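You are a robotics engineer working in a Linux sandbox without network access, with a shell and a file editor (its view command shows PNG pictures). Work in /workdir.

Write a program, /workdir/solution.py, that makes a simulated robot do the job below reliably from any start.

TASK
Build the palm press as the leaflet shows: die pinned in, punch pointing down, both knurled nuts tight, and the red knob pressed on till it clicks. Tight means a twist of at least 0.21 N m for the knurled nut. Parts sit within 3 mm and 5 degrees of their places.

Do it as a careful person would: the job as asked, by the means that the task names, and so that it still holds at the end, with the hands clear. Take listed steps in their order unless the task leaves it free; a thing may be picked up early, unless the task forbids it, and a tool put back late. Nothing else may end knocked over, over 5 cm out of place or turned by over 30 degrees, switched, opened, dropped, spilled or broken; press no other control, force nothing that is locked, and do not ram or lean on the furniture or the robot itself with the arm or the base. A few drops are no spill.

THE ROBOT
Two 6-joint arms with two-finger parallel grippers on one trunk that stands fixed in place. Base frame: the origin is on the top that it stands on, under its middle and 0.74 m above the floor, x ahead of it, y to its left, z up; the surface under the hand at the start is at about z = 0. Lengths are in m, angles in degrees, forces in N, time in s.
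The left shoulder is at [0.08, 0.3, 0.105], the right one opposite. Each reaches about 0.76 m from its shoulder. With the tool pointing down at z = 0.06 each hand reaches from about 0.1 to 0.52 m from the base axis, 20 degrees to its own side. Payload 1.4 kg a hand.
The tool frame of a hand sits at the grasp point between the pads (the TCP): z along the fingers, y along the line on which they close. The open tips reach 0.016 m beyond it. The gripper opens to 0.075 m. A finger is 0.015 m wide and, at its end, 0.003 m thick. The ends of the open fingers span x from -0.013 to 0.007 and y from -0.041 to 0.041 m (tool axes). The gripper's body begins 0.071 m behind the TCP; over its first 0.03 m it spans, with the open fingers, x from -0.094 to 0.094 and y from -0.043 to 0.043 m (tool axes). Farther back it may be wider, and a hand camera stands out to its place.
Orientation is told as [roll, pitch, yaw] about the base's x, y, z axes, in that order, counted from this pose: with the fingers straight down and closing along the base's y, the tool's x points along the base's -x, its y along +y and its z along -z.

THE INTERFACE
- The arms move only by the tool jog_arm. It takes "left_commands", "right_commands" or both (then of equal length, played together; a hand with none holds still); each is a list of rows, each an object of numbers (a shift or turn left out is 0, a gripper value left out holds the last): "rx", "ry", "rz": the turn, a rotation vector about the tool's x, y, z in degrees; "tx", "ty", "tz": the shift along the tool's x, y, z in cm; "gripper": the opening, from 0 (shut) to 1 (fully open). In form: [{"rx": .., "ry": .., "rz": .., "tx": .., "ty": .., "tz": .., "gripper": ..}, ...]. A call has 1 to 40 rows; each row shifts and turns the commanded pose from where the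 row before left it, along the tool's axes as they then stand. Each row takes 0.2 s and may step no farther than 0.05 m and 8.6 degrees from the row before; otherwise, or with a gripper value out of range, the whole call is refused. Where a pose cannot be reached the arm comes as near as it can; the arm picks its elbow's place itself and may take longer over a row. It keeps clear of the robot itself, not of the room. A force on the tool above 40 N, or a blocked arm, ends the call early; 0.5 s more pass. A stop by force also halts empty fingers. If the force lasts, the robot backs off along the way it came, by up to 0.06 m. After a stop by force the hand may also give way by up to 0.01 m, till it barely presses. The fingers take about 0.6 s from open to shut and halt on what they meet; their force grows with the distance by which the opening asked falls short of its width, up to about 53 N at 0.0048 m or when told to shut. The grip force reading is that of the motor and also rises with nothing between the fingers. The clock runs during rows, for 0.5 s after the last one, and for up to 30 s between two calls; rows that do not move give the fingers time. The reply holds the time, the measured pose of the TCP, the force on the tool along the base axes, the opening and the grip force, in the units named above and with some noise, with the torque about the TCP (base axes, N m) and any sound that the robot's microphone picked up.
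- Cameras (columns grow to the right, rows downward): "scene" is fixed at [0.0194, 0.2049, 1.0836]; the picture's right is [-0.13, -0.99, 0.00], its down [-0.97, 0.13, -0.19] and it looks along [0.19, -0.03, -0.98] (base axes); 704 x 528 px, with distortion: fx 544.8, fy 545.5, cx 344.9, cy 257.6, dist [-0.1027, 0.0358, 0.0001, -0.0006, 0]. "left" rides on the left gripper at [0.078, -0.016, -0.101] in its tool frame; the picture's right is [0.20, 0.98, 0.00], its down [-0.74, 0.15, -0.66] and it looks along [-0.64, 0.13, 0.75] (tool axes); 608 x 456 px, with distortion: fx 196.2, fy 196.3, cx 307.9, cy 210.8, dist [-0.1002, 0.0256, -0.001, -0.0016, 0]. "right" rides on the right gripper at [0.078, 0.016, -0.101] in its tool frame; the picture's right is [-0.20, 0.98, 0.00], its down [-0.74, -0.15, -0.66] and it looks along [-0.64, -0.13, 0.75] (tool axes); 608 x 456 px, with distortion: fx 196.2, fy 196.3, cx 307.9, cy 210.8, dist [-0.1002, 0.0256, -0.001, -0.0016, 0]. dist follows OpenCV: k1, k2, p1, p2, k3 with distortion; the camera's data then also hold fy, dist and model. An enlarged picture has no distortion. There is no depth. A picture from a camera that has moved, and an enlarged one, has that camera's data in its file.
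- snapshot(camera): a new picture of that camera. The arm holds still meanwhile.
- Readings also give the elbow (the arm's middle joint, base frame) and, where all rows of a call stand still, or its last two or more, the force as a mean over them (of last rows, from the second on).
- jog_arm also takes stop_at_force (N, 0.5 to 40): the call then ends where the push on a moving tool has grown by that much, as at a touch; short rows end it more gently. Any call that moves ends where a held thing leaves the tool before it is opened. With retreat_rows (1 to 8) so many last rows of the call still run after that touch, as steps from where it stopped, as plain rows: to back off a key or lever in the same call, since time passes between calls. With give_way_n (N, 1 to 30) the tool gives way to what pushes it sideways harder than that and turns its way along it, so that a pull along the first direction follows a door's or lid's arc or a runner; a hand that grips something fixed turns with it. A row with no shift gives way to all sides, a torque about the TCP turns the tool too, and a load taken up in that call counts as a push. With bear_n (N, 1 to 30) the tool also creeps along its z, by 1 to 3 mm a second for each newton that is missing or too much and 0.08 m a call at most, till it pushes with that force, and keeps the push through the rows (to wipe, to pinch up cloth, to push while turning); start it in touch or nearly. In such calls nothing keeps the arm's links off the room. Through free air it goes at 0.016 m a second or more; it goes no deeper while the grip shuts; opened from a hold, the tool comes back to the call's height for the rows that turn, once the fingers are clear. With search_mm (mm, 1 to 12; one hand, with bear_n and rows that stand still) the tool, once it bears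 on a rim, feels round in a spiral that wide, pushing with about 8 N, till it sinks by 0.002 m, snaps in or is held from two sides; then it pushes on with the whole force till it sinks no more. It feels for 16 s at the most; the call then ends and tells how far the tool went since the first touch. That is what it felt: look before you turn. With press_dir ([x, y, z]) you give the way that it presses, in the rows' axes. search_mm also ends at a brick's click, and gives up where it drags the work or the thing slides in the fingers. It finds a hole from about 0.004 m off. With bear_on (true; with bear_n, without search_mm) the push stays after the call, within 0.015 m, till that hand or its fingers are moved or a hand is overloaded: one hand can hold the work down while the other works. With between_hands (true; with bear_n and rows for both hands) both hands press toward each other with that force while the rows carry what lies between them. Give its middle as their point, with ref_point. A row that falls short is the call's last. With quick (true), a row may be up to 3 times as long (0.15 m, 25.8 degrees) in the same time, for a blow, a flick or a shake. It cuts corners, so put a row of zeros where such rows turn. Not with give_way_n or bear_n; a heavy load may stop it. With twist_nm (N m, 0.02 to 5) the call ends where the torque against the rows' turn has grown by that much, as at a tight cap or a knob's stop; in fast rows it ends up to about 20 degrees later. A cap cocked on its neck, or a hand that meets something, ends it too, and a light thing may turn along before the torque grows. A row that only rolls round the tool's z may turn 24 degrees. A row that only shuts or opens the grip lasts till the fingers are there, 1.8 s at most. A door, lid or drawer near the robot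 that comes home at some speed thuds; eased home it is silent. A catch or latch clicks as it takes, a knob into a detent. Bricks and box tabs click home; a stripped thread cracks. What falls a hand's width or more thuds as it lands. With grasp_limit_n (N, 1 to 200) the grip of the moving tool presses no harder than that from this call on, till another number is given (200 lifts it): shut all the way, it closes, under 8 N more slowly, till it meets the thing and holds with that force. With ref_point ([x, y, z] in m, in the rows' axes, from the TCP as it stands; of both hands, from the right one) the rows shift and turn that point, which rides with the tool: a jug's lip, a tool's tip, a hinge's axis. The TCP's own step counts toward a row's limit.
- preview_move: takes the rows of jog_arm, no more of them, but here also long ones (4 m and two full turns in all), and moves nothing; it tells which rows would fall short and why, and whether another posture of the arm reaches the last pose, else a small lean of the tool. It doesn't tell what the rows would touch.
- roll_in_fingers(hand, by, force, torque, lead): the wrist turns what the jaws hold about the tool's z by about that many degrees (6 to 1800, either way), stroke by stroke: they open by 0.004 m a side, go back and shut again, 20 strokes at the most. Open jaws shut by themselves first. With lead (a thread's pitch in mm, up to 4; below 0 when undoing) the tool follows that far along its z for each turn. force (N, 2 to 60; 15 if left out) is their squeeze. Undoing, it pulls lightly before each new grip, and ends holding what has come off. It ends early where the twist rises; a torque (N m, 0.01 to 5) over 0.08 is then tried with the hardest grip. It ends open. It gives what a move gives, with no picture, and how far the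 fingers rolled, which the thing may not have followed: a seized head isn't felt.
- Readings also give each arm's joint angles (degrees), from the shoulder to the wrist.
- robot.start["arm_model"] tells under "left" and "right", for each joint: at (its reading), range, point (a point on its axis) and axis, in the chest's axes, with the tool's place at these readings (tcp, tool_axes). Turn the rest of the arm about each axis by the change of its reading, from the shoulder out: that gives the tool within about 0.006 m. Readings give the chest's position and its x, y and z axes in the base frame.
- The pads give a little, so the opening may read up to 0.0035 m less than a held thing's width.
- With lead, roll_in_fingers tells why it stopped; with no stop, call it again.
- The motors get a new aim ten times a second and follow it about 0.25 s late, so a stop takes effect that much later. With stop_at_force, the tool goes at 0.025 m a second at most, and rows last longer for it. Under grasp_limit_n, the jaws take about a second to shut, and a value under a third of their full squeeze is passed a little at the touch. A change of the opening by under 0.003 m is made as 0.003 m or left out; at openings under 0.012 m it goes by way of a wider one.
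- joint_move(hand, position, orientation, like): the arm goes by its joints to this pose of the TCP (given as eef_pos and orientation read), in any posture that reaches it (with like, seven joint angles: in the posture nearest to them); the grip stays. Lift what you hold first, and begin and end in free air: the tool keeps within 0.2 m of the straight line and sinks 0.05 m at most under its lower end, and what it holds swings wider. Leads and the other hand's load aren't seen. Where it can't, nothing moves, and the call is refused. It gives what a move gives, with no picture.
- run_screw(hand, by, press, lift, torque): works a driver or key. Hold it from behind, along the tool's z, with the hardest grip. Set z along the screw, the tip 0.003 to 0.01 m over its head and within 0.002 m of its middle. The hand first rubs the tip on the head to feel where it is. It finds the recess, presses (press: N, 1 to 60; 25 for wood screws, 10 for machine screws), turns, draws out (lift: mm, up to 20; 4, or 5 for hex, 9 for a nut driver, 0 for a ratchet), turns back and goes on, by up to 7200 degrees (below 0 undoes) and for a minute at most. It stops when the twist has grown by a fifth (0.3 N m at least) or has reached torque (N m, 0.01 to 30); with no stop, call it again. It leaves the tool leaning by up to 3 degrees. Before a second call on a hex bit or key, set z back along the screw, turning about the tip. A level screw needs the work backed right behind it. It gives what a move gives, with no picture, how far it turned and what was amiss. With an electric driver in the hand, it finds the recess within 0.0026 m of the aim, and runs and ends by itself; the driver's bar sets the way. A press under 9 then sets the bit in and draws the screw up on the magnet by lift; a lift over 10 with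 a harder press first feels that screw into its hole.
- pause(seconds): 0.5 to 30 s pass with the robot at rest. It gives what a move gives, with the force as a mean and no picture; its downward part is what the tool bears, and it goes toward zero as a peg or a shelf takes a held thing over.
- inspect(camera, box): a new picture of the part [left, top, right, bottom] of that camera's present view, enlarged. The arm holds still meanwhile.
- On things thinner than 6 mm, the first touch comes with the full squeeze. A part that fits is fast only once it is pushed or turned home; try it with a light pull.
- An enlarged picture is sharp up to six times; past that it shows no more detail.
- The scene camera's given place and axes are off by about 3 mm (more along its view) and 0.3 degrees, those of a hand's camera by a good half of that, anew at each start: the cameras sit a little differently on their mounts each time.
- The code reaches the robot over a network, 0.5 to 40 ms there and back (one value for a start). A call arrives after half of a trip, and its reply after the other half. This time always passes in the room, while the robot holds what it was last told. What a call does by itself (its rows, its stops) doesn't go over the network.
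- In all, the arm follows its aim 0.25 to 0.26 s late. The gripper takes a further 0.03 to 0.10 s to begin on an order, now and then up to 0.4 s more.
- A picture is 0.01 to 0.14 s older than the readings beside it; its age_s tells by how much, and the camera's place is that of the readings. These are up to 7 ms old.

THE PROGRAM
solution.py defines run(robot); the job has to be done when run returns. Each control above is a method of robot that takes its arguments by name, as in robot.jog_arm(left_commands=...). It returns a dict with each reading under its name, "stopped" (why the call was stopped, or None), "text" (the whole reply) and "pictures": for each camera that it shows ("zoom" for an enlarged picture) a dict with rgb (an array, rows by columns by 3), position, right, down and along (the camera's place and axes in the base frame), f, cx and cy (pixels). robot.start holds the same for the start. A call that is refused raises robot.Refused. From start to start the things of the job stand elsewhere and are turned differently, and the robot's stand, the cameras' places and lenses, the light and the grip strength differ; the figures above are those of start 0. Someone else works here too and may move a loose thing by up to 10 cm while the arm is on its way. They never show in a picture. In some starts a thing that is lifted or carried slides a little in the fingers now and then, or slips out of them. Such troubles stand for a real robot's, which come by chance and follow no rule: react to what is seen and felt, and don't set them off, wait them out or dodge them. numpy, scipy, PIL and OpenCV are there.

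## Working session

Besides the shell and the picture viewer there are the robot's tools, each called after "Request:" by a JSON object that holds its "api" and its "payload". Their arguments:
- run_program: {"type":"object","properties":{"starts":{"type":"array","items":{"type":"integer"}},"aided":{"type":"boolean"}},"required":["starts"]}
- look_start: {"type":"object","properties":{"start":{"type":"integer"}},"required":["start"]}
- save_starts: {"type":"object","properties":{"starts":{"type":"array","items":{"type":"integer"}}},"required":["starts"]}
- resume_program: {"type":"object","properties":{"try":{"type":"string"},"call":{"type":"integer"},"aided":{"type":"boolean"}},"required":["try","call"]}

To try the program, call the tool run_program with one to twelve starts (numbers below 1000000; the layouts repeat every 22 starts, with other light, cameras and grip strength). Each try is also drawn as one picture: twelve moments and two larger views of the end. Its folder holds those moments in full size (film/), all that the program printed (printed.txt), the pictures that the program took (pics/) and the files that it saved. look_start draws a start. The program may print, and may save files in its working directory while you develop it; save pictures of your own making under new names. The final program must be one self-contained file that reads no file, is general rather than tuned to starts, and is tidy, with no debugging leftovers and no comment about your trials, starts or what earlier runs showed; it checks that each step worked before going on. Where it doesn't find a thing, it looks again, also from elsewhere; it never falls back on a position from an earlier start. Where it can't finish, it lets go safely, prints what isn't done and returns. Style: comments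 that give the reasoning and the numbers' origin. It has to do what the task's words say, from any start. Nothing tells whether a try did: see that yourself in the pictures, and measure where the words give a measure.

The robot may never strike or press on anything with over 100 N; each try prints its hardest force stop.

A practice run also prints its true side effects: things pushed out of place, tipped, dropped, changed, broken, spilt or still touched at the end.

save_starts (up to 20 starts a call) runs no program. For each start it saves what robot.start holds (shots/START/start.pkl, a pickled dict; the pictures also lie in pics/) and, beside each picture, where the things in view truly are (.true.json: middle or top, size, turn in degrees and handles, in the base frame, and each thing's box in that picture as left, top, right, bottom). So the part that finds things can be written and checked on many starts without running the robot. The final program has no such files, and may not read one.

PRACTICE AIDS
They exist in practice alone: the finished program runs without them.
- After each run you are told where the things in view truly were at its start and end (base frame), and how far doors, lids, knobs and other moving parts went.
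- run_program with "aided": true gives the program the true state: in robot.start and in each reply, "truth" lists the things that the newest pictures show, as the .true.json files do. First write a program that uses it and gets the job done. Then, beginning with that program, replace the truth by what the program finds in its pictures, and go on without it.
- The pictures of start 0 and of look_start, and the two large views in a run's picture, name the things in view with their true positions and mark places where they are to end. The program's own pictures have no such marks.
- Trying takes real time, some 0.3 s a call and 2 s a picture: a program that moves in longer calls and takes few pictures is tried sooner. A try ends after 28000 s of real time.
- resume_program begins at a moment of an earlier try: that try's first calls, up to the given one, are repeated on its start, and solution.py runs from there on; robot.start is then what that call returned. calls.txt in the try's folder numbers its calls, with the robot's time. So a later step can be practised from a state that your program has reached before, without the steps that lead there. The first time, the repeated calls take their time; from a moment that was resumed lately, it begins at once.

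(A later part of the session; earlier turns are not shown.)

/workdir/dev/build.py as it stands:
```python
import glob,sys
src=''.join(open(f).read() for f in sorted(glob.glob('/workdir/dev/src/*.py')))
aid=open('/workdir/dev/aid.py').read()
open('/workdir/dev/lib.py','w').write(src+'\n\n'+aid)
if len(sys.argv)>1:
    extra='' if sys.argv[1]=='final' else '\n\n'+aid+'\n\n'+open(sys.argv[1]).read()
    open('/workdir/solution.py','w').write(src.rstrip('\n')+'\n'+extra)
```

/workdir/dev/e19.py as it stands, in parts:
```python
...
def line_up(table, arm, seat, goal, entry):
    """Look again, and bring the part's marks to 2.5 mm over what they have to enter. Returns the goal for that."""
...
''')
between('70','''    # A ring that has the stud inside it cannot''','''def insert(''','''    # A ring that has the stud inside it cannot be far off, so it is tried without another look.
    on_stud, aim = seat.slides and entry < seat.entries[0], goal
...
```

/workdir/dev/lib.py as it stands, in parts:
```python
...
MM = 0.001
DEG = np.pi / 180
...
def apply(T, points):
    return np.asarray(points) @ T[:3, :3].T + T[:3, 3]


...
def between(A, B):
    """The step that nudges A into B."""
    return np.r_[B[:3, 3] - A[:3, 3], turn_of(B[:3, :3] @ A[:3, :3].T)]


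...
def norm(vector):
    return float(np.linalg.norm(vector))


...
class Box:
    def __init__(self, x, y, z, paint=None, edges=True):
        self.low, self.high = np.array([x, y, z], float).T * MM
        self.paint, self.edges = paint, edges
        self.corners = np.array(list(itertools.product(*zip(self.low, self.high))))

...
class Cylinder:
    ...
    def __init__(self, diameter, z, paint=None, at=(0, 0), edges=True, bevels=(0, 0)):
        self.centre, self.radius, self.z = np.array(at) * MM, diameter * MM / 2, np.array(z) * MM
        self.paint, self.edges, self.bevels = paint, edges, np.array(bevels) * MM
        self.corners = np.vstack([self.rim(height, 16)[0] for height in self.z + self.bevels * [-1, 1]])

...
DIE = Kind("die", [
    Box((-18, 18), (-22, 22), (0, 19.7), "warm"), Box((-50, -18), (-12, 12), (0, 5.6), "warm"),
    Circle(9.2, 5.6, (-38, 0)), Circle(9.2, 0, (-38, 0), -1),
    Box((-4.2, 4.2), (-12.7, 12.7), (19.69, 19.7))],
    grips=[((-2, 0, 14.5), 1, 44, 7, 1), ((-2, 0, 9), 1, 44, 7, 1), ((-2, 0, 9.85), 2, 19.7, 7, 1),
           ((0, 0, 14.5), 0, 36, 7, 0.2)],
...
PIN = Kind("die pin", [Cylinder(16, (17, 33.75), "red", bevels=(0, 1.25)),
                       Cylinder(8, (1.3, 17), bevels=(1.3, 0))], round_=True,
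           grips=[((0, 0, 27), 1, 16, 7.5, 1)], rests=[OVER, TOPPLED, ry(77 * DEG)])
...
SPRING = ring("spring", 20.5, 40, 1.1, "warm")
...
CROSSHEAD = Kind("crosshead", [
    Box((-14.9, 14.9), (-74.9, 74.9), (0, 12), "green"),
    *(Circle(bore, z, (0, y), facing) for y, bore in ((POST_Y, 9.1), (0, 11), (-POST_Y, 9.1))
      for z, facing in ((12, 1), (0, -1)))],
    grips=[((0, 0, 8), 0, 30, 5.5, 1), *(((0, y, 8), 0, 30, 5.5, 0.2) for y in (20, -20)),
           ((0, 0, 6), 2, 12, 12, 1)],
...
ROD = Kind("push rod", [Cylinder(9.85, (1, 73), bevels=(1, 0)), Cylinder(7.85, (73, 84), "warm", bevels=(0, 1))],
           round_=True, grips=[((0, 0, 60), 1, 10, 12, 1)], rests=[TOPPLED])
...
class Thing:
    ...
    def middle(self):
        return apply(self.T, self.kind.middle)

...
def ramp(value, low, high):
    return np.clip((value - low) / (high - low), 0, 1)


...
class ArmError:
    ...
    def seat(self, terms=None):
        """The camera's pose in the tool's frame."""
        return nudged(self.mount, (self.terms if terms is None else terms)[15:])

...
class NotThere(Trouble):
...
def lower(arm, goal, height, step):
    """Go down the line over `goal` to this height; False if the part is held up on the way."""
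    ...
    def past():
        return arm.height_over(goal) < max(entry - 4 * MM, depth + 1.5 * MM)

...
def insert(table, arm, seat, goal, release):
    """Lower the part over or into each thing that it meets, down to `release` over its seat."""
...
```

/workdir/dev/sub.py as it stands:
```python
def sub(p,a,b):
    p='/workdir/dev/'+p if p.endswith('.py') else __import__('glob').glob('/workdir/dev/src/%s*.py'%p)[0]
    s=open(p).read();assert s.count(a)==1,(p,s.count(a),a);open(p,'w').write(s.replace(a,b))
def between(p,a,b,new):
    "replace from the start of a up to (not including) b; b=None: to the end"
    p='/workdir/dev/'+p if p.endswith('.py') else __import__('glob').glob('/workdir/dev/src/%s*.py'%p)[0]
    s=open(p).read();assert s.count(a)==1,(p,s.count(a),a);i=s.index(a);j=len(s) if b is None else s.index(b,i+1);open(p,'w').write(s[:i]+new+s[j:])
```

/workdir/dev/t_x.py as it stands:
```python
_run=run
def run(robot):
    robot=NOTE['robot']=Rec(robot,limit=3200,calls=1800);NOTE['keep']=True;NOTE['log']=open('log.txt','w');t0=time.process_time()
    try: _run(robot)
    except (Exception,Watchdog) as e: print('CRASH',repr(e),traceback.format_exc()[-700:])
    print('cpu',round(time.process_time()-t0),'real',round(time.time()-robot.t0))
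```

```bash
cd /workdir/dev; python3 - <<'EOF'
s=open('e19.py').read()
i=s.index("between('70','''    # A ring that has the stud")
s=s[:i]+'''
sub('70',"""    on_stud = seat.slides and entry < seat.entries[0]
""","""    on_stud, aim = seat.slides and entry < seat.entries[0], goal
""")
sub('70',"""            line_up(table, arm, seat, goal, entry)
        elif""","""            aim = line_up(table, arm, seat, goal, entry)
        elif""")
sub('70',"if lower(arm, goal, depth, 4 * MM) or past():","if lower(arm, aim, depth, 4 * MM, 2) or past():")
sub('70',"if attempt > 1 or not (seat.kind is SPRING or seat.kind in (PIN, ROD) and entry == seat.entries[0]):",
 "if attempt > 1 or not (seat.kind is SPRING or seat.through and entry == seat.entries[0]):")
sub('70',"""    over 50 degrees there, which is low for parts that are better stood up on the table first.
""","""    over 50 degrees there, which is low for parts that are better stood up on the table first;
    through: the part whose hole it passes first, and that hole's middle.
""")
sub('70',"""    def __init__(self, table, kind, x, y, z, entries, marks=((0, 0, 0),), slides=False, hover=12, flat=0.1):
""","""    def __init__(self, table, kind, x, y, z, entries, marks=((0, 0, 0),), slides=False, hover=12, flat=0.1,
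                 through=None):
""")
sub('70',"self.hover, self.flat = self.entries[0] + hover * MM, flat","self.hover, self.flat, self.through = self.entries[0] + hover * MM, flat, through")
sub('70',"""    best = 0, None, None
    for k in np.argsort(-merits)[:8]:""","""    if seat.through:
        # From straight above the camera sees only the head of a pin or rod, and not how it leans.
        ray = apply(grip.T @ arm.error.seat(), (0, 0, 0)) - seat.kind.middle
        merits *= ramp(np.arctan2(norm(ray[:2]), ray[2]), 12 * DEG, 28 * DEG)
    best = 0, None, None
    for k in np.argsort(-merits)[:8]:""")
sub('80',"    lower(arm, goal, 0, 3 * MM)","    lower(arm, goal, 0, 3 * MM, 2)")
sub('90',"hover=75, flat=0.7),","hover=75, flat=0.7, through=(DIE, (-38, 0, 5.6))),")
sub('90',"[42, 8], flat=0.7),","[42, 8], flat=0.7, through=(CROSSHEAD, (0, 0, 12))),")
sub('70',"""    host = table.best(kind)[0]
""","""    host, hole = table.best(kind)[0], np.array(hole) * MM
""")
'''
open('e19.py','w').write(s)
EOF
python3 e19.py; grep -n "def ramp" -A3 src/*.py; grep -n "def best" -A5 src/50*.py; grep -n "def seat" -A6 src/40*.py; python3 build.py t_x.py
cat > /tmp/t.py <<'EOF'
import sys;sys.path.insert(0,'/workdir/dev')
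from lib import *
EOF
cat o_plan2.py; cat t_seq.py
```

```text
src/35_colours.py:5:def ramp(value, low, high):
src/35_colours.py-6-    return np.clip((value - low) / (high - low), 0, 1)
src/35_colours.py-7-
src/35_colours.py-8-
66:    def best(self, kind):
67-        """The likeliest things of a kind, as many as the job has of it."""
68-        return sorted((thing for thing in self.things if thing.kind is kind),
69-                      key=lambda thing: -thing.score - 2 * thing.built)[:kind.count]
70-
71-    def standing(self, *but):
119:    def seat(self, terms=None):
120-        """The camera's pose in the tool's frame."""
121-        return nudged(self.mount, (self.terms if terms is None else terms)[15:])
122-
123-    def joints(self, T):
124-        """The readings at which the tool truly has the poses T; NaN where it cannot have them."""
125-        T = np.reshape(T, (-1, 4, 4))
from lib import *
class R: Refused=Exception
def table_for(k):
    r=R();r.start=pickle.load(open('/workdir/shots/%d/start.pkl'%k,'rb'));tb=Table(r);L=layout(k)
    tb.things=[];base=None
    for t in L:
        x=from_truth(t);c=np.array(t['centre'])
        if x.kind is BASE: base=c[:2];continue
        if x.kind is RAM and t['tilt']>3:
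            rest=RAM.rests[1 if t['tilt']>50 else 2];x.T=shift(*c[:2])@spin(t['yaw']*DEG+np.pi/2)@rest
        if not any(y.kind is x.kind and norm(y.middle-x.middle)<.01 for y in tb.things): tb.things.append(x)
    for t in L:
        for n,o in (('spool',(.35,.46)),('roll',(.34,-.35)),('rest',(.12,.21))):
            if base is None and n in t['name']: base=np.array(t['centre'][:2])-o
    if base is None: return None
    tb.base=Thing(BASE,shift(*base));tb.things+=[tb.base]+[Thing(w,shift(*base)) for w in WALLS]
    for a in tb.arms: a.q=PARKED.copy()
    return tb
if __name__=='__main__':
  for k in map(int,sys.argv[1:]):
    tb=table_for(k);s='';t0=time.time()
    if tb is None: print(k,'no base');continue
    for seat in seats_of(tb):
        for n in range(5):
            loose=[t for t in tb.best(seat.kind) if not t.built];c={}
            if not loose: s+=' %s:missing'%seat.kind.name[:5];break
            plan,thing=max(((plan_direct(tb,t,t.T,seat,c),t) for t in loose),key=lambda p:p[0].merit);rel=Plan()
            if plan.merit<.12: rel,other=max(((plan_relay(tb,t,seat,c),t) for t in loose),key=lambda p:p[0].merit)
            if plan.merit>.3*rel.merit:
                if plan.merit<.3 or n or plan.grip.key[0]>1: s+=" %s:%.2f g%d t%d"%(seat.kind.name[:6],plan.merit,plan.grip.key[0],tilt_of(thing.T@plan.grip.T)/DEG)
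                thing.T=plan.goal;thing.built=True;break
            if not rel.merit: s+=' %s:NONE'%seat.kind.name+str(thing.middle);break
            g=rel.goal;up=g[2,:3];s+=' [%s %s g%d t%d %.3f]'%(seat.kind.name[:6],rel.arm.side[0],rel.grip.key[0],tilt_of(other.T@rel.grip.T)/DEG,rel.merit)
            x=min([x[1] for x in ways_to_set_down(rel.arm,seat.kind,g,rel.grip)],key=lambda x:norm(x[2,:3]-up));other.T=shift(*apply(g,seat.kind.middle)[:2])@x
    print(k,s,'%.0fs'%(time.time()-t0),flush=True)
def seats(tb):
    P=POSTS;S=[Seat(tb,DIE,12,0,24,[5.5],[(-18,0,0),(18,0,0)],hover=85),Seat(tb,PIN,PIN_X,0,12.6,[17,11.4],hover=75)]
    S+=[Seat(tb,COLLAR,*p,24,[124,103],slides=True) for p in P]+[Seat(tb,SPRING,*p,44,[104,83],slides=True) for p in P]
    S+=[Seat(tb,RAM,12,0,68,[64,43],[(0,58,16),(0,-58,16)])]
    S+=[Seat(tb,SPACER,*p,98,[50,29],slides=True) for p in P]+[Seat(tb,CROSSHEAD,12,0,127,[21],[(0,58,0),(0,-58,0)])]
    return S
def setup(robot):
    tb=Table(robot);tb.things=true_things(robot.start);tb.base=next(t for t in tb.things if t.kind is BASE);tb.base.T[2,3]=0
    tb.things+=[Thing(LEAFLET,shift(.53,.16)@LEAFLET.rests[0]),Thing(BLOCK,shift(.24,-.104)@spin(-77*DEG)),Thing(SPOOL,shift(.6,.42))]
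    for a in tb.arms: tb.travel(a,np.r_[-25*DEG,LIFTED,0])
    for a in tb.arms:
        calibrate(tb,a)
        x=a.error.terms;print('joints',x[:6]/DEG,'sag',x[6:10]/DEG,'foot',x[10:13]/MM,x[13:15]/DEG,'seat',mm(x[15:]))
        tb.travel(a,np.r_[-25*DEG,LIFTED,0])
    return tb
def choose(tb,seat):
    t0=time.time();cache={}
    loose=[t for t in tb.things if t.kind is seat.kind and not t.built]
    plan,thing=max(((plan_direct(tb,t,t.T,seat,cache),t) for t in loose),key=lambda p:p[0].merit);relay=False
    if plan.merit<.12:
        p2,t2=max(((plan_relay(tb,t,seat,cache),t) for t in loose),key=lambda p:p[0].merit)
        if p2.merit*.3>plan.merit: plan,thing,relay=p2,t2,True
    if plan.merit==0: print('NO PLAN',seat.kind.name,thing.middle);return None,thing,False
    print('=====','relay' if relay else 'seat',seat.kind.name,plan.arm.side,'merit %.2f tilt %.0f pick heading %.0f seat heading %.0f release %.0f plan %.1fs'%(plan.merit,plan.grip.tilt/DEG,heading_of(thing.T@plan.grip.T)/DEG,heading_of(plan.goal@plan.grip.T)/DEG,plan.release*1000,time.time()-t0),thing.middle,plan.goal[:2,3])
    return plan,thing,relay
def run(robot):
    robot=NOTE['robot']=Rec(robot);tb=setup(robot)
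    for i,seat in enumerate(seats(tb)):
      save_state(tb,i)
      for k in range(3):
        plan,thing,relay=choose(tb,seat)
        if plan is None: break
        arm=plan.arm
        for o in tb.arms:
            if o is not arm and o.q[0]>-20*DEG: tb.travel(o,np.r_[-25*DEG,LIFTED,0])
        pick(tb,arm,thing,plan.grip)
        if relay: set_down(tb,arm,plan.goal);continue
        seat_part(tb,arm,seat,plan.goal,plan.release);let_go(tb,arm,plan.goal,seat.hover-plan.release+5*MM)
        p=arm.look(thing.corners,10);note('after',p,thing.kind,thing.T);break
    save_state(tb,99)
```

```bash
cd /workdir/dev; python3 - <<'EOF'
from sub import *
sub('70',"    host, hole = table.best(kind)[0], np.array(hole) * MM\n","    host, hole = next(thing for thing in table.things if thing.built and thing.kind is kind), np.array(hole) * MM\n")
EOF
python3 build.py t_x.py; (python3 o_plan2.py 0 1 2 3 4 5 6 7 8 9 10 > /tmp/a.txt &  python3 o_plan2.py 11 12 13 14 15 16 17 18 19 20 21 > /tmp/b.txt; wait); cat /tmp/a.txt /tmp/b.txt | cut -c1-220
```

```text
0  [die l g0 t10 0.965] die:0.52 g0 t10 [ram pl l g0 t-20 0.707] ram pl:0.80 g0 t20 15s
1  [die l g0 t10 0.672] die:0.35 g0 t10 20s
2  [ram pl l g0 t-10 0.885] ram pl:0.83 g0 t20 7s
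3  7s
4 no base
5  die p:missing [collar l g0 t-37 0.398] collar:0.68 g0 t20 17s
6  sprin:missing 6s
7  [die l g0 t10 0.898] die:0.47 g0 t20 9s
8  [collar l g0 t-10 0.872] collar:0.76 g0 t20 sprin:missing [knob r g0 t-20 0.839] knob:0.86 g0 t20 24s
9  [ram pl l g0 t0 0.924] ram pl:0.80 g0 t20 14s
10  13s
11  [die l g0 t9 0.898] die:0.47 g0 t19 sprin:missing 12s
12  11s
13  colla:missing ram pl:0.34 g3 t47 7s
14  [die pi r g0 t-29 0.143] die pi:0.63 g0 t29 ram pl:0.23 g3 t40 18s
15  ram pl:0.24 g5 t20 7s
16  spacer:0.15 g0 t-10 7s
17  spring:0.20 g0 t40 knurl:missing 12s
18  die:0.18 g0 t10 collar:0.14 g0 t39 13s
19  die:0.25 g0 t29 [die pi r g0 t-29 0.376] die pi:0.68 g0 t29 crossh:0.29 g0 t20 knob:missing 14s
20  die:0.26 g0 t-10 ram pl:0.17 g4 t19 8s
21  [die l g0 t10 0.810] die:0.43 g0 t29 [crossh r g0 t-20 0.821] crossh:0.68 g0 t29 10s
```

```bash
cd /workdir/dev; cp -r src src_037
```

```text
(no output)
```

Request:
{"api": "run_program", "payload": {"starts": [132,113,124,129,125,130,133,134,135,136,137,138], "aided": true}}

```text
start 132: the program ran to its end; ended at 1509 s after 950 calls; force stops 0; side effects: none; picture: runs/037_start132/film.png
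truly, at the start (base frame, m): brass die middle [0.212, 0.49, 0.01], turned 134.0 degrees; red die pin middle [0.373, -0.069, 0.018], turned -87.0 degrees; ram plate middle [0.198, 0.298, 0.019], turned 155.0 degrees; green crosshead middle [0.432, 0.061, 0.006], turned -96.0 degrees; push rod middle [0.246, -0.13, 0.049], turned -77.0 degrees; brass collar middle [0.164, 0.068, 0.01], turned 163.0 degrees; yellow press spring middle [0.494, 0.399, 0.02], turned -162.0 degrees; white spacer middle [0.402, -0.275, 0.014], turned -38.0 degrees; brass collar middle [0.374, 0.182, 0.01], turned -120.0 degrees; yellow press spring middle [0.261, 0.212, 0.02], turned -46.0 degrees; white spacer middle [0.377, 0.061, 0.014], turned 76.0 degrees; red palm knob middle [0.383, -0.146, 0.015], turned 59.0 degrees; knurled nut middle [0.141, 0.139, 0.009], turned 172.0 degrees; knurled nut middle [0.149, -0.073, 0.009], turned 158.0 degrees; wooden rest middle [0.405, 0.29, 0.012], turned -90.0 degrees; press base middle [0.285, 0.08, 0.074], turned -90.0 degrees
truly, at the end (base frame, m): brass die middle [0.281, 0.081, 0.034], turned -90.0 degrees; ram plate middle [0.297, 0.08, 0.087], turned 90.0 degrees; green crosshead middle [0.297, 0.08, 0.134], turned -90.0 degrees; push rod middle [0.297, 0.081, 0.14], turned -60.0 degrees; brass collar middle [0.297, 0.138, 0.034], turned -165.0 degrees; yellow press spring middle [0.297, 0.138, 0.064], turned 166.0 degrees; white spacer middle [0.298, 0.138, 0.112], turned 24.0 degrees; yellow press spring middle [0.297, 0.023, 0.064], turned -28.0 degrees; red palm knob middle [0.297, 0.081, 0.186], turned 61.0 degrees; knurled nut middle [0.297, 0.022, 0.149], turned 148.0 degrees; knurled nut middle [0.297, 0.138, 0.149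], turned -176.0 degrees; wooden rest middle [0.405, 0.29, 0.012], turned -90.0 degrees; press base middle [0.285, 0.08, 0.074], turned -90.0 degrees; pin block middle [0.24, -0.102, 0.011], turned -77.0 degrees; blue cord spool middle [0.635, 0.54, 0.045], turned -90.0 degrees
The nut is tight: it bore 0.58 N m after 6.5 turns.
The nut is tight: it bore 0.58 N m after 6.5 turns.
The press is built.
cpu 89 real 1253

start 113: the program ran to its end; ended at 1921 s after 1194 calls; force stops 0; side effects: none; picture: runs/037_start113/film.png
truly, at the start (base frame, m): brass die middle [0.109, 0.039, 0.01], turned -157.0 degrees; red die pin middle [0.227, -0.224, 0.018], turned 158.0 degrees; ram plate middle [0.547, 0.281, 0.019], turned 122.0 degrees; green crosshead middle [0.45, -0.231, 0.006], turned -81.0 degrees; push rod middle [0.287, -0.219, 0.049], turned -120.0 degrees; brass collar middle [0.252, 0.115, 0.01], turned -76.0 degrees; yellow press spring middle [0.237, 0.369, 0.02], turned -137.0 degrees; white spacer middle [0.159, -0.098, 0.014], turned 144.0 degrees; brass collar middle [0.176, 0.008, 0.01], turned -8.0 degrees; yellow press spring middle [0.322, 0.163, 0.02], turned 74.0 degrees; white spacer middle [0.337, -0.423, 0.014], turned 161.0 degrees; red palm knob middle [0.193, -0.297, 0.015], turned 175.0 degrees; knurled nut middle [0.476, 0.023, 0.009], turned -154.0 degrees; knurled nut middle [0.472, -0.033, 0.009], turned -35.0 degrees; wooden rest middle [0.405, 0.19, 0.012], turned -90.0 degrees; pin block middle [0.301, -0.196, 0.011], turned -120.0 degrees
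truly, at the end (base frame, m): brass die middle [0.281, -0.02, 0.034], turned -90.0 degrees; red die pin middle [0.259, -0.02, 0.031], turned -126.0 degrees; ram plate middle [0.298, -0.02, 0.087], turned -90.0 degrees; green crosshead middle [0.297, -0.019, 0.134], turned -90.0 degrees; push rod middle [0.297, -0.02, 0.14], turned -90.0 degrees; brass collar middle [0.297, -0.078, 0.034], turned -113.0 degrees; yellow press spring middle [0.297, -0.078, 0.064], turned 125.0 degrees; white spacer middle [0.297, 0.038, 0.112], turned 171.0 degrees; brass collar middle [0.297, 0.038, 0.034], turned 26.0 degrees; yellow press spring middle [0.297, 0.038, 0.064], turned 63.0 degrees; white spacer middle [0.297, -0.078, 0.112], turned -135.0 degrees; red palm knob middle [0.297, -0.02, 0.186], turned 131.0 degrees; knurled nut middle [0.297, -0.078, 0.149], turned -163.0 degrees; knurled nut middle [0.297, 0.038, 0.149], turned -18.0 degrees; pin block middle [0.3, -0.197, 0.011], turned -120.0 degrees; wooden rest middle [0.405, 0.19, 0.012], turned -90.0 degrees
Trouble with the die: the die does not go in.
Trouble with the collar: the right arm stopped: stopped in row 10 (right hand): the held thing left the tool; the commanded pose is now the measured one.
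Trouble with the ram plate: the left hand is held 6 mm off its aim.
Trouble with the ram plate: the left hand is held 6 mm off its aim.
Trouble with the ram plate: from close by it is a ram plate that leans 52 degrees.
The nut is tight: it bore 0.58 N m after 5.8 turns.
The nut is tight: it bore 0.59 N m after 6.3 turns.
The press is built.
cpu 94 real 1500

start 124: the program ran to its end; ended at 2209 s after 1418 calls; force stops 0; side effects: none; picture: runs/037_start124/film.png
truly, at the start (base frame, m): brass die middle [0.238, 0.329, 0.01], turned 28.0 degrees; red die pin middle [0.119, -0.235, 0.018], turned 17.0 degrees; ram plate middle [0.354, 0.303, 0.016], turned 94.0 degrees; green crosshead middle [0.439, -0.091, 0.006], turned 89.0 degrees; push rod middle [0.241, -0.207, 0.049], turned -55.0 degrees; brass collar middle [0.171, 0.162, 0.01], turned -60.0 degrees; yellow press spring middle [0.312, 0.227, 0.02], turned -79.0 degrees; white spacer middle [0.294, -0.366, 0.014], turned 83.0 degrees; brass collar middle [0.414, 0.118, 0.01], turned -147.0 degrees; yellow press spring middle [0.277, 0.173, 0.02], turned 178.0 degrees; white spacer middle [0.362, -0.323, 0.014], turned -92.0 degrees; red palm knob middle [0.324, -0.134, 0.015], turned 136.0 degrees; knurled nut middle [0.129, 0.045, 0.009], turned -172.0 degrees; knurled nut middle [0.482, -0.272, 0.009], turned 29.0 degrees; wooden rest middle [0.405, 0.24, 0.012], turned -90.0 degrees; pin block middle [0.225, -0.184, 0.011], turned -55.0 degrees
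truly, at the end (base frame, m): brass die middle [0.279, 0.029, 0.034], turned -92.0 degrees; red die pin middle [0.256, 0.03, 0.031], turned -1.0 degrees; ram plate middle [0.295, 0.028, 0.087], turned 89.0 degrees; green crosshead middle [0.326, -0.395, 0.006], turned -90.0 degrees; push rod middle [0.241, -0.207, 0.049], turned -55.0 degrees; brass collar middle [0.293, -0.029, 0.034], turned 28.0 degrees; yellow press spring middle [0.294, -0.029, 0.064], turned -65.0 degrees; white spacer middle [0.297, 0.087, 0.112], turned -157.0 degrees; brass collar middle [0.297, 0.087, 0.034], turned -174.0 degrees; white spacer middle [0.293, -0.029, 0.112], turned -50.0 degrees; red palm knob middle [0.324, -0.134, 0.015], turned 136.0 degrees; knurled nut middle [0.129, 0.045, 0.009], turned -172.0 degrees; knurled nut middle [0.482, -0.272, 0.009], turned 29.0 degrees; wooden rest middle [0.405, 0.24, 0.012], turned -90.0 degrees; pin block middle [0.225, -0.184, 0.011], turned -55.0 degrees; blue cord spool middle [0.635, 0.49, 0.045], turned -90.0 degrees
Trouble with the die pin: the right arm stopped: out of reach.
Trouble with the collar: the right arm stopped: stopped in row 10 (right hand): the held thing left the tool; the commanded pose is now the measured one.
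Trouble with the collar: from close by it is a spring that leans 0 degrees.
Trouble with the collar: the collar is held up 80 mm over its place.
Trouble with the spring: the press is not where it was seen.
Trouble with the ram plate: no grip brings the ram plate to its place.
Trouble with the ram plate: the left arm stopped: stopped in row 10 (left hand): the held thing left the tool; the commanded pose is now the measured one.
Trouble with the spacer: the press is not where it was seen.
Trouble with the crosshead: the crosshead does not go in.
Trouble with the crosshead: the press is not where it was seen.
Trouble with the crosshead: the right arm stopped: stopped in row 22 (right hand): the held thing left the tool; the commanded pose is now the measured one.
Trouble with the crosshead: the crosshead does not go in.
Trouble with the crosshead: the press is not where it was seen.
Trouble with the crosshead: the crosshead does not go in.
Trouble with the crosshead: the press is not where it was seen.
Trouble with the crosshead: the crosshead does not go in.
Trouble with the crosshead: the right hand is held 5 mm off its aim.
Trouble with the crosshead: the right hand is held 6 mm off its aim.
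Stopped: the crosshead could not be built in. Not built in: crosshead, knurled nut, knurled nut, push rod, knob.
cpu 158 real 2056

start 129: the program ran to its end; ended at 1719 s after 1051 calls; force stops 0; side effects: none; picture: runs/037_start129/film.png
truly, at the start (base frame, m): brass die middle [0.319, 0.109, 0.01], turned -134.0 degrees; red die pin middle [0.139, -0.264, 0.018], turned -48.0 degrees; ram plate middle [0.194, 0.235, 0.019], turned 92.0 degrees; green crosshead middle [0.378, -0.157, 0.006], turned -94.0 degrees; push rod middle [0.331, -0.351, 0.049], turned -87.0 degrees; brass collar middle [0.227, 0.023, 0.01], turned -99.0 degrees; yellow press spring middle [0.511, 0.15, 0.02], turned -157.0 degrees; white spacer middle [0.402, -0.519, 0.014], turned -176.0 degrees; brass collar middle [0.146, -0.032, 0.01], turned -103.0 degrees; yellow press spring middle [0.194, -0.028, 0.02], turned 42.0 degrees; white spacer middle [0.403, -0.455, 0.014], turned 15.0 degrees; red palm knob middle [0.121, -0.442, 0.015], turned 133.0 degrees; knurled nut middle [0.386, -0.041, 0.009], turned 157.0 degrees; knurled nut middle [0.15, -0.116, 0.009], turned 120.0 degrees; pin block middle [0.33, -0.324, 0.011], turned -87.0 degrees; wooden rest middle [0.405, 0.09, 0.012], turned -90.0 degrees
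truly, at the end (base frame, m): brass die middle [0.282, -0.12, 0.034], turned -90.0 degrees; red die pin middle [0.26, -0.12, 0.031], turned -76.0 degrees; ram plate middle [0.297, -0.12, 0.087], turned 90.0 degrees; green crosshead middle [0.298, -0.12, 0.134], turned -90.0 degrees; push rod middle [0.246, 0.071, 0.005], turned 60.0 degrees; brass collar middle [0.298, -0.062, 0.034], turned -127.0 degrees; yellow press spring middle [0.297, -0.177, 0.064], turned 157.0 degrees; white spacer middle [0.297, -0.062, 0.112], turned -98.0 degrees; brass collar middle [0.298, -0.178, 0.034], turned -115.0 degrees; yellow press spring middle [0.297, -0.062, 0.064], turned 88.0 degrees; white spacer middle [0.297, -0.178, 0.112], turned 73.0 degrees; red palm knob middle [0.121, -0.442, 0.015], turned 133.0 degrees; knurled nut middle [0.297, -0.178, 0.149], turned -148.0 degrees; knurled nut middle [0.297, -0.062, 0.149], turned 77.0 degrees; pin block middle [0.328, -0.324, 0.011], turned -89.0 degrees; press base middle [0.285, -0.12, 0.074], turned -90.0 degrees
The nut is tight: it bore 0.54 N m after 6.2 turns.
The nut is tight: it bore 0.44 N m after 6.3 turns.
Trouble with the push rod: the right hand is held 5 mm off its aim.
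Trouble with the push rod: the right hand is held 5 mm off its aim.
Trouble with the push rod: the right hand is held 8 mm off its aim.
Trouble with the push rod: the right hand is held 6 mm off its aim.
Trouble with the push rod: from close by it is a push rod that leans 90 degrees.
Trouble with the push rod: the push rod has slid off.
Trouble with the push rod: the push rod has slid off.
Trouble with the push rod: the press is not where it was seen.
Trouble with the push rod: the press is not where it was seen.
Stopped: the push rod could not be built in. Not built in: push rod, knob.
cpu 95 real 1423

start 125: the program ran to its end; ended at 1523 s after 966 calls; force stops 0; side effects: none; picture: runs/037_start125/film.png
truly, at the start (base frame, m): brass die middle [0.254, 0.433, 0.01], turned -72.0 degrees; red die pin middle [0.338, -0.144, 0.018], turned -164.0 degrees; ram plate middle [0.449, 0.338, 0.019], turned 79.0 degrees; green crosshead middle [0.347, -0.289, 0.006], turned 137.0 degrees; push rod middle [0.236, -0.147, 0.049], turned -60.0 degrees; brass collar middle [0.362, 0.409, 0.01], turned -69.0 degrees; yellow press spring middle [0.298, 0.23, 0.02], turned 86.0 degrees; white spacer middle [0.078, 0.062, 0.014], turned 22.0 degrees; brass collar middle [0.222, 0.263, 0.01], turned -173.0 degrees; white spacer middle [0.064, -0.125, 0.014], turned -125.0 degrees; red palm knob middle [0.531, -0.149, 0.015], turned -69.0 degrees; knurled nut middle [0.434, 0.159, 0.009], turned -89.0 degrees; knurled nut middle [0.308, -0.07, 0.009], turned 50.0 degrees; wooden rest middle [0.405, 0.29, 0.012], turned -90.0 degrees; press base middle [0.285, 0.08, 0.074], turned -90.0 degrees; yellow webbing roll middle [0.625, -0.37,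 0.013], turned -90.0 degrees
truly, at the end (base frame, m): brass die middle [0.281, 0.08, 0.034], turned -89.0 degrees; red die pin middle [0.259, 0.08, 0.031], turned -172.0 degrees; ram plate middle [0.297, 0.08, 0.087], turned -90.0 degrees; green crosshead middle [0.296, 0.08, 0.134], turned -90.0 degrees; push rod middle [0.296, 0.079, 0.14], turned -29.0 degrees; brass collar middle [0.297, 0.138, 0.034], turned -129.0 degrees; yellow press spring middle [0.297, 0.138, 0.064], turned 72.0 degrees; white spacer middle [0.297, 0.022, 0.112], turned 125.0 degrees; brass collar middle [0.296, 0.022, 0.034], turned 112.0 degrees; yellow press spring middle [0.297, 0.022, 0.064], turned -83.0 degrees; white spacer middle [0.297, 0.138, 0.112], turned -48.0 degrees; red palm knob middle [0.296, 0.079, 0.186], turned -68.0 degrees; knurled nut middle [0.297, 0.022, 0.149], turned -130.0 degrees; knurled nut middle [0.297, 0.138, 0.149], turned 58.0 degrees; wooden rest middle [0.405, 0.29, 0.012], turned -90.0 degrees; pin block middle [0.222, -0.123, 0.011], turned -60.0 degrees
Trouble with the die: the die is not where it was seen.
Trouble with the crosshead: the crosshead is held up 12 mm over its place.
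Trouble with the crosshead: the right hand is held 9 mm off its aim.
The nut is tight: it bore 0.52 N m after 6.4 turns.
The nut is tight: it bore 0.50 N m after 6.2 turns.
The press is built.
cpu 88 real 1281

start 130: the program ran to its end; ended at 1474 s after 895 calls; force stops 0; side effects: none; picture: runs/037_start130/film.png
truly, at the start (base frame, m): brass die middle [0.254, 0.25, 0.01], turned 106.0 degrees; red die pin middle [0.329, 0.015, 0.018], turned 4.0 degrees; ram plate middle [0.401, 0.286, 0.019], turned -81.0 degrees; green crosshead middle [0.448, -0.289, 0.006], turned -168.0 degrees; push rod middle [0.201, -0.167, 0.049], turned -69.0 degrees; brass collar middle [0.355, 0.4, 0.01], turned -174.0 degrees; yellow press spring middle [0.344, 0.124, 0.02], turned 35.0 degrees; white spacer middle [0.408, 0.085, 0.014], turned -51.0 degrees; brass collar middle [0.219, 0.326, 0.01], turned -125.0 degrees; yellow press spring middle [0.073, 0.088, 0.02], turned 129.0 degrees; white spacer middle [0.233, -0.236, 0.014], turned 36.0 degrees; red palm knob middle [0.319, -0.417, 0.015], turned -145.0 degrees; knurled nut middle [0.425, -0.125, 0.009], turned -176.0 degrees; knurled nut middle [0.315, -0.136, 0.009], turned 145.0 degrees; wooden rest middle [0.355, 0.24, 0.012], turned -90.0 degrees; yellow webbing roll middle [0.575, -0.42, 0.013], turned -90.0 degrees
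truly, at the end (base frame, m): brass die middle [0.231, 0.03, 0.034], turned -90.0 degrees; red die pin middle [0.209, 0.03, 0.031], turned 4.0 degrees; ram plate middle [0.247, 0.03, 0.087], turned 90.0 degrees; green crosshead middle [0.248, 0.03, 0.134], turned -90.0 degrees; push rod middle [0.247, 0.03, 0.14], turned -54.0 degrees; brass collar middle [0.247, 0.088, 0.034], turned 116.0 degrees; yellow press spring middle [0.248, 0.088, 0.064], turned 21.0 degrees; white spacer middle [0.248, 0.088, 0.112], turned -66.0 degrees; brass collar middle [0.247, -0.028, 0.034], turned 129.0 degrees; red palm knob middle [0.247, 0.03, 0.186], turned -54.0 degrees; knurled nut middle [0.247, -0.028, 0.149], turned -150.0 degrees; knurled nut middle [0.247, 0.088, 0.149], turned 91.0 degrees; wooden rest middle [0.355, 0.24, 0.012], turned -90.0 degrees; blue cord spool middle [0.585, 0.49, 0.045], turned -90.0 degrees; yellow webbing roll middle [0.575, -0.42, 0.013], turned -90.0 degrees; pin block middle [0.192, -0.141, 0.011], turned -68.0 degrees
Trouble with the collar: the collar is not where it was seen.
The nut is tight: it bore 0.54 N m after 6.4 turns.
The nut is tight: it bore 0.52 N m after 6.1 turns.
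The press is built.
cpu 79 real 1213

start 133: the program ran to its end; ended at 1571 s after 944 calls; force stops 0; side effects: none; picture: runs/037_start133/film.png
truly, at the start (base frame, m): brass die middle [0.254, 0.39, 0.01], turned 166.0 degrees; red die pin middle [0.322, 0.125, 0.018], turned 93.0 degrees; ram plate middle [0.423, -0.001, 0.019], turned 70.0 degrees; green crosshead middle [0.431, -0.305, 0.006], turned -79.0 degrees; push rod middle [0.187, -0.215, 0.049], turned -122.0 degrees; brass collar middle [0.231, 0.152, 0.01], turned -81.0 degrees; yellow press spring middle [0.453, 0.305, 0.02], turned 35.0 degrees; white spacer middle [0.431, -0.113, 0.014], turned 137.0 degrees; brass collar middle [0.105, 0.191, 0.01], turned 94.0 degrees; yellow press spring middle [0.27, 0.114, 0.02], turned -10.0 degrees; white spacer middle [0.372, -0.109, 0.014], turned -5.0 degrees; red palm knob middle [0.244, -0.332, 0.015], turned 70.0 degrees; knurled nut middle [0.383, -0.196, 0.009], turned -177.0 degrees; knurled nut middle [0.303, -0.441, 0.009], turned 168.0 degrees; wooden rest middle [0.405, 0.19, 0.012], turned -90.0 degrees; pin block middle [0.201, -0.192, 0.011], turned -122.0 degrees
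truly, at the end (base frame, m): brass die middle [0.28, -0.02, 0.034], turned -90.0 degrees; red die pin middle [0.259, -0.02, 0.031], turned 109.0 degrees; ram plate middle [0.297, -0.02, 0.087], turned 90.0 degrees; green crosshead middle [0.296, -0.019, 0.134], turned 90.0 degrees; push rod middle [0.296, -0.02, 0.14], turned -59.0 degrees; brass collar middle [0.296, 0.038, 0.034], turned -82.0 degrees; yellow press spring middle [0.296, 0.038, 0.064], turned -10.0 degrees; white spacer middle [0.297, 0.038, 0.112], turned 165.0 degrees; brass collar middle [0.297, -0.078, 0.034], turned 140.0 degrees; yellow press spring middle [0.297, -0.077, 0.064], turned -29.0 degrees; white spacer middle [0.297, -0.078, 0.112], turned 10.0 degrees; red palm knob middle [0.296, -0.02, 0.186], turned 174.0 degrees; knurled nut middle [0.297, -0.078, 0.149], turned -148.0 degrees; knurled nut middle [0.297, 0.038, 0.149], turned -117.0 degrees; pin block middle [0.2, -0.193, 0.011], turned -122.0 degrees; wooden rest middle [0.405, 0.19, 0.012], turned -90.0 degrees
Trouble with the collar: the collar is not where it was seen.
The nut is tight: it bore 0.63 N m after 6.2 turns.
The nut is tight: it bore 0.72 N m after 6.4 turns.
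The press is built.
cpu 112 real 1327

start 134: the program ran to its end; ended at 1429 s after 916 calls; force stops 0; side effects: none; picture: runs/037_start134/film.png
truly, at the start (base frame, m): brass die middle [0.149, 0.084, 0.01], turned 170.0 degrees; red die pin middle [0.152, -0.068, 0.018], turned -15.0 degrees; ram plate middle [0.167, 0.428, 0.019], turned -147.0 degrees; green crosshead middle [0.402, 0.054, 0.006], turned 104.0 degrees; push rod middle [0.216, -0.143, 0.049], turned -87.0 degrees; brass collar middle [0.358, 0.212, 0.01], turned 140.0 degrees; yellow press spring middle [0.255, 0.342, 0.02], turned -165.0 degrees; white spacer middle [0.331, -0.065, 0.014], turned 56.0 degrees; brass collar middle [0.463, 0.101, 0.01], turned -10.0 degrees; yellow press spring middle [0.46, 0.194, 0.02], turned 32.0 degrees; white spacer middle [0.275, -0.17, 0.014], turned -146.0 degrees; red palm knob middle [0.229, -0.262, 0.015], turned 92.0 degrees; knurled nut middle [0.283, 0.259, 0.009], turned 8.0 degrees; knurled nut middle [0.306, -0.352, 0.009], turned 0.0 degrees; wooden rest middle [0.405, 0.29, 0.012], turned -90.0 degrees; press base middle [0.285, 0.08, 0.074], turned -90.0 degrees
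truly, at the end (base frame, m): brass die middle [0.281, 0.08, 0.034], turned -90.0 degrees; red die pin middle [0.259, 0.081, 0.031], turned 2.0 degrees; ram plate middle [0.297, 0.081, 0.087], turned 90.0 degrees; green crosshead middle [0.296, 0.081, 0.134], turned 90.0 degrees; push rod middle [0.296, 0.081, 0.14], turned -60.0 degrees; brass collar middle [0.298, 0.138, 0.034], turned 127.0 degrees; yellow press spring middle [0.297, 0.022, 0.064], turned 102.0 degrees; brass collar middle [0.297, 0.021, 0.034], turned -22.0 degrees; yellow press spring middle [0.296, 0.138, 0.064], turned 4.0 degrees; red palm knob middle [0.296, 0.081, 0.186], turned 108.0 degrees; knurled nut middle [0.297, 0.138, 0.149], turned -31.0 degrees; knurled nut middle [0.297, 0.022, 0.149], turned 59.0 degrees; wooden rest middle [0.405, 0.29, 0.012], turned -90.0 degrees; pin block middle [0.214, -0.116, 0.011], turned -88.0 degrees; press base middle [0.285, 0.08, 0.074], turned -90.0 degrees; blue cord spool middle [0.635, 0.54, 0.045], turned -90.0 degrees
The nut is tight: it bore 0.61 N m after 6.4 turns.
The nut is tight: it bore 0.55 N m after 6.0 turns.
The press is built.
cpu 85 real 1192

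start 135: the program ran to its end; ended at 1738 s after 1090 calls; force stops 0; side effects: none; picture: runs/037_start135/film.png
truly, at the start (base frame, m): brass die middle [0.109, 0.039, 0.01], turned -157.0 degrees; red die pin middle [0.227, -0.224, 0.018], turned 158.0 degrees; ram plate middle [0.547, 0.281, 0.019], turned 122.0 degrees; green crosshead middle [0.45, -0.231, 0.006], turned -81.0 degrees; push rod middle [0.287, -0.219, 0.049], turned -120.0 degrees; brass collar middle [0.252, 0.115, 0.01], turned -76.0 degrees; yellow press spring middle [0.237, 0.369, 0.02], turned -137.0 degrees; white spacer middle [0.159, -0.098, 0.014], turned 144.0 degrees; brass collar middle [0.176, 0.008, 0.01], turned -8.0 degrees; yellow press spring middle [0.322, 0.163, 0.02], turned 74.0 degrees; white spacer middle [0.337, -0.423, 0.014], turned 161.0 degrees; red palm knob middle [0.193, -0.297, 0.015], turned 175.0 degrees; knurled nut middle [0.476, 0.023, 0.009], turned -154.0 degrees; knurled nut middle [0.472, -0.033, 0.009], turned -35.0 degrees; wooden rest middle [0.405, 0.19, 0.012], turned -90.0 degrees; pin block middle [0.301, -0.196, 0.011], turned -120.0 degrees
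truly, at the end (base frame, m): brass die middle [0.28, -0.02, 0.034], turned -91.0 degrees; red die pin middle [0.259, -0.02, 0.031], turned -126.0 degrees; ram plate middle [0.297, -0.02, 0.087], turned 90.0 degrees; green crosshead middle [0.296, -0.021, 0.134], turned 90.0 degrees; push rod middle [0.297, -0.021, 0.14], turned -88.0 degrees; brass collar middle [0.297, -0.078, 0.034], turned -104.0 degrees; yellow press spring middle [0.297, -0.078, 0.064], turned 120.0 degrees; white spacer middle [0.297, 0.038, 0.112], turned 171.0 degrees; brass collar middle [0.297, 0.038, 0.034], turned 23.0 degrees; yellow press spring middle [0.297, 0.038, 0.064], turned 59.0 degrees; red palm knob middle [0.297, -0.021, 0.186], turned -64.0 degrees; knurled nut middle [0.297, 0.038, 0.149], turned 164.0 degrees; knurled nut middle [0.297, -0.078, 0.149], turned -4.0 degrees; pin block middle [0.299, -0.197, 0.011], turned -120.0 degrees; wooden rest middle [0.405, 0.19, 0.012], turned -90.0 degrees; blue cord spool middle [0.635, 0.44, 0.045], turned -90.0 degrees
The nut is tight: it bore 0.62 N m after 6.2 turns.
The nut is tight: it bore 0.55 N m after 5.7 turns.
The press is built.
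cpu 108 real 1477

start 136: the program ran to its end; ended at 1654 s after 1011 calls; force stops 0; side effects: none; picture: runs/037_start136/film.png
truly, at the start (base frame, m): brass die middle [0.164, 0.004, 0.01], turned -138.0 degrees; red die pin middle [0.392, -0.286, 0.018], turned 100.0 degrees; ram plate middle [0.206, 0.207, 0.019], turned 151.0 degrees; green crosshead middle [0.306, -0.575, 0.006], turned -171.0 degrees; push rod middle [0.315, -0.32, 0.049], turned -68.0 degrees; brass collar middle [0.521, 0.104, 0.01], turned 135.0 degrees; yellow press spring middle [0.317, 0.145, 0.02], turned 72.0 degrees; white spacer middle [0.381, -0.427, 0.014], turned -100.0 degrees; brass collar middle [0.507, 0.166, 0.01], turned -43.0 degrees; yellow press spring middle [0.127, 0.095, 0.02], turned -11.0 degrees; white spacer middle [0.354, -0.38, 0.014], turned 4.0 degrees; red palm knob middle [0.221, -0.301, 0.015], turned 93.0 degrees; knurled nut middle [0.39, -0.171, 0.009], turned 110.0 degrees; knurled nut middle [0.157, -0.287, 0.009], turned 147.0 degrees; pin block middle [0.305, -0.295, 0.011], turned -68.0 degrees; leaflet middle [0.572, -0.166, 0.133], turned -91.0 degrees
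truly, at the end (base frame, m): brass die middle [0.28, -0.12, 0.034], turned -90.0 degrees; red die pin middle [0.259, -0.12, 0.031], turned 145.0 degrees; ram plate middle [0.298, -0.121, 0.087], turned -90.0 degrees; green crosshead middle [0.297, -0.12, 0.134], turned -90.0 degrees; push rod middle [0.297, -0.121, 0.14], turned -30.0 degrees; brass collar middle [0.297, -0.178, 0.034], turned 120.0 degrees; yellow press spring middle [0.297, -0.062, 0.064], turned 55.0 degrees; white spacer middle [0.297, -0.062, 0.112], turned -27.0 degrees; brass collar middle [0.297, -0.063, 0.034], turned -91.0 degrees; yellow press spring middle [0.297, -0.179, 0.064], turned -56.0 degrees; white spacer middle [0.297, -0.178, 0.112], turned 49.0 degrees; red palm knob middle [0.297, -0.121, 0.186], turned 167.0 degrees; knurled nut middle [0.297, -0.062, 0.149], turned 108.0 degrees; knurled nut middle [0.297, -0.178, 0.149], turned 78.0 degrees; pin block middle [0.303, -0.295, 0.011], turned -69.0 degrees; press base middle [0.285, -0.12, 0.074], turned -90.0 degrees
Trouble with the die: the right arm stopped: stopped in row 10 (right hand): the held thing left the tool; the commanded pose is now the measured one.
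Trouble with the ram plate: the left arm stopped: stopped in row 7 (left hand): the held thing left the tool; the commanded pose is now the measured one.
The nut is tight: it bore 0.49 N m after 5.9 turns.
The nut is tight: it bore 0.52 N m after 6.1 turns.
The press is built.
cpu 93 real 1367

start 137: the program ran to its end; ended at 1549 s after 970 calls; force stops 0; side effects: none; picture: runs/037_start137/film.png
truly, at the start (base frame, m): brass die middle [0.122, 0.075, 0.01], turned -167.0 degrees; red die pin middle [0.126, -0.459, 0.018], turned -103.0 degrees; ram plate middle [0.364, 0.308, 0.019], turned -138.0 degrees; green crosshead middle [0.383, -0.202, 0.006], turned 35.0 degrees; push rod middle [0.228, -0.213, 0.049], turned -102.0 degrees; brass collar middle [0.094, -0.027, 0.01], turned -128.0 degrees; yellow press spring middle [0.196, 0.068, 0.02], turned -33.0 degrees; white spacer middle [0.391, 0.017, 0.014], turned 151.0 degrees; brass collar middle [0.138, 0.307, 0.01], turned -118.0 degrees; yellow press spring middle [0.239, 0.293, 0.02], turned -168.0 degrees; white spacer middle [0.055, -0.125, 0.014], turned -37.0 degrees; red palm knob middle [0.35, -0.405, 0.015], turned -78.0 degrees; knurled nut middle [0.265, 0.119, 0.009], turned 158.0 degrees; knurled nut middle [0.441, 0.036, 0.009], turned 58.0 degrees; wooden rest middle [0.405, 0.19, 0.012], turned -90.0 degrees; pin block middle [0.234, -0.186, 0.011], turned -102.0 degrees
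truly, at the end (base frame, m): brass die middle [0.282, -0.02, 0.034], turned -90.0 degrees; red die pin middle [0.26, -0.02, 0.031], turned 63.0 degrees; ram plate middle [0.298, -0.02, 0.087], turned 90.0 degrees; green crosshead middle [0.298, -0.021, 0.134], turned 90.0 degrees; push rod middle [0.297, -0.021, 0.14], turned -59.0 degrees; brass collar middle [0.297, 0.038, 0.034], turned 142.0 degrees; brass collar middle [0.298, -0.078, 0.034], turned -155.0 degrees; yellow press spring middle [0.298, 0.038, 0.064], turned 117.0 degrees; white spacer middle [0.297, 0.039, 0.112], turned 36.0 degrees; red palm knob middle [0.297, -0.021, 0.186], turned -18.0 degrees; knurled nut middle [0.298, -0.078, 0.149], turned -170.0 degrees; knurled nut middle [0.297, 0.038, 0.149], turned 4.0 degrees; pin block middle [0.234, -0.186, 0.011], turned -102.0 degrees; wooden rest middle [0.405, 0.19, 0.012], turned -90.0 degrees; blue cord spool middle [0.635, 0.44, 0.045], turned -90.0 degrees; yellow webbing roll middle [0.625, -0.47, 0.013], turned -90.0 degrees
The nut is tight: it bore 0.51 N m after 6.2 turns.
The nut is tight: it bore 0.50 N m after 5.8 turns.
The press is built.
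cpu 99 real 1279

start 138: the program ran to its end; ended at 1480 s after 935 calls; force stops 0; side effects: none; picture: runs/037_start138/film.png
truly, at the start (base frame, m): brass die middle [0.391, -0.005, 0.01], turned 13.0 degrees; red die pin middle [0.405, -0.222, 0.018], turned 165.0 degrees; ram plate middle [0.458, 0.445, 0.019], turned 132.0 degrees; green crosshead middle [0.239, -0.24, 0.006], turned -20.0 degrees; push rod middle [0.215, -0.121, 0.049], turned -59.0 degrees; brass collar middle [0.33, 0.249, 0.01], turned -28.0 degrees; yellow press spring middle [0.181, 0.057, 0.02], turned -177.0 degrees; white spacer middle [0.283, -0.124, 0.014], turned 125.0 degrees; brass collar middle [0.082, 0.105, 0.01], turned 102.0 degrees; yellow press spring middle [0.241, 0.223, 0.02], turned 36.0 degrees; white spacer middle [0.407, 0.083, 0.014], turned 28.0 degrees; red palm knob middle [0.387, -0.13, 0.015], turned 118.0 degrees; knurled nut middle [0.134, 0.09, 0.009], turned -174.0 degrees; knurled nut middle [0.456, -0.245, 0.009], turned 64.0 degrees; wooden rest middle [0.405, 0.29, 0.012], turned -90.0 degrees; press base middle [0.285, 0.08, 0.074], turned -90.0 degrees
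truly, at the end (base frame, m): brass die middle [0.281, 0.08, 0.034], turned -90.0 degrees; red die pin middle [0.258, 0.08, 0.031], turned -149.0 degrees; ram plate middle [0.296, 0.08, 0.087], turned 90.0 degrees; green crosshead middle [0.296, 0.08, 0.134], turned 90.0 degrees; push rod middle [0.296, 0.08, 0.14], turned -30.0 degrees; brass collar middle [0.297, 0.138, 0.034], turned -40.0 degrees; brass collar middle [0.296, 0.022, 0.034], turned 102.0 degrees; yellow press spring middle [0.296, 0.022, 0.064], turned -9.0 degrees; white spacer middle [0.297, 0.022, 0.112], turned 52.0 degrees; red palm knob middle [0.296, 0.08, 0.186], turned 117.0 degrees; knurled nut middle [0.297, 0.138, 0.149], turned -122.0 degrees; knurled nut middle [0.297, 0.022, 0.149], turned 112.0 degrees; wooden rest middle [0.405, 0.29, 0.012], turned -90.0 degrees; pin block middle [0.201, -0.097, 0.011], turned -59.0 degrees; press base middle [0.285, 0.08, 0.074], turned -90.0 degrees
The nut is tight: it bore 0.63 N m after 6.3 turns.
The nut is tight: it bore 0.52 N m after 6.7 turns.
The press is built.
cpu 99 real 1245
```

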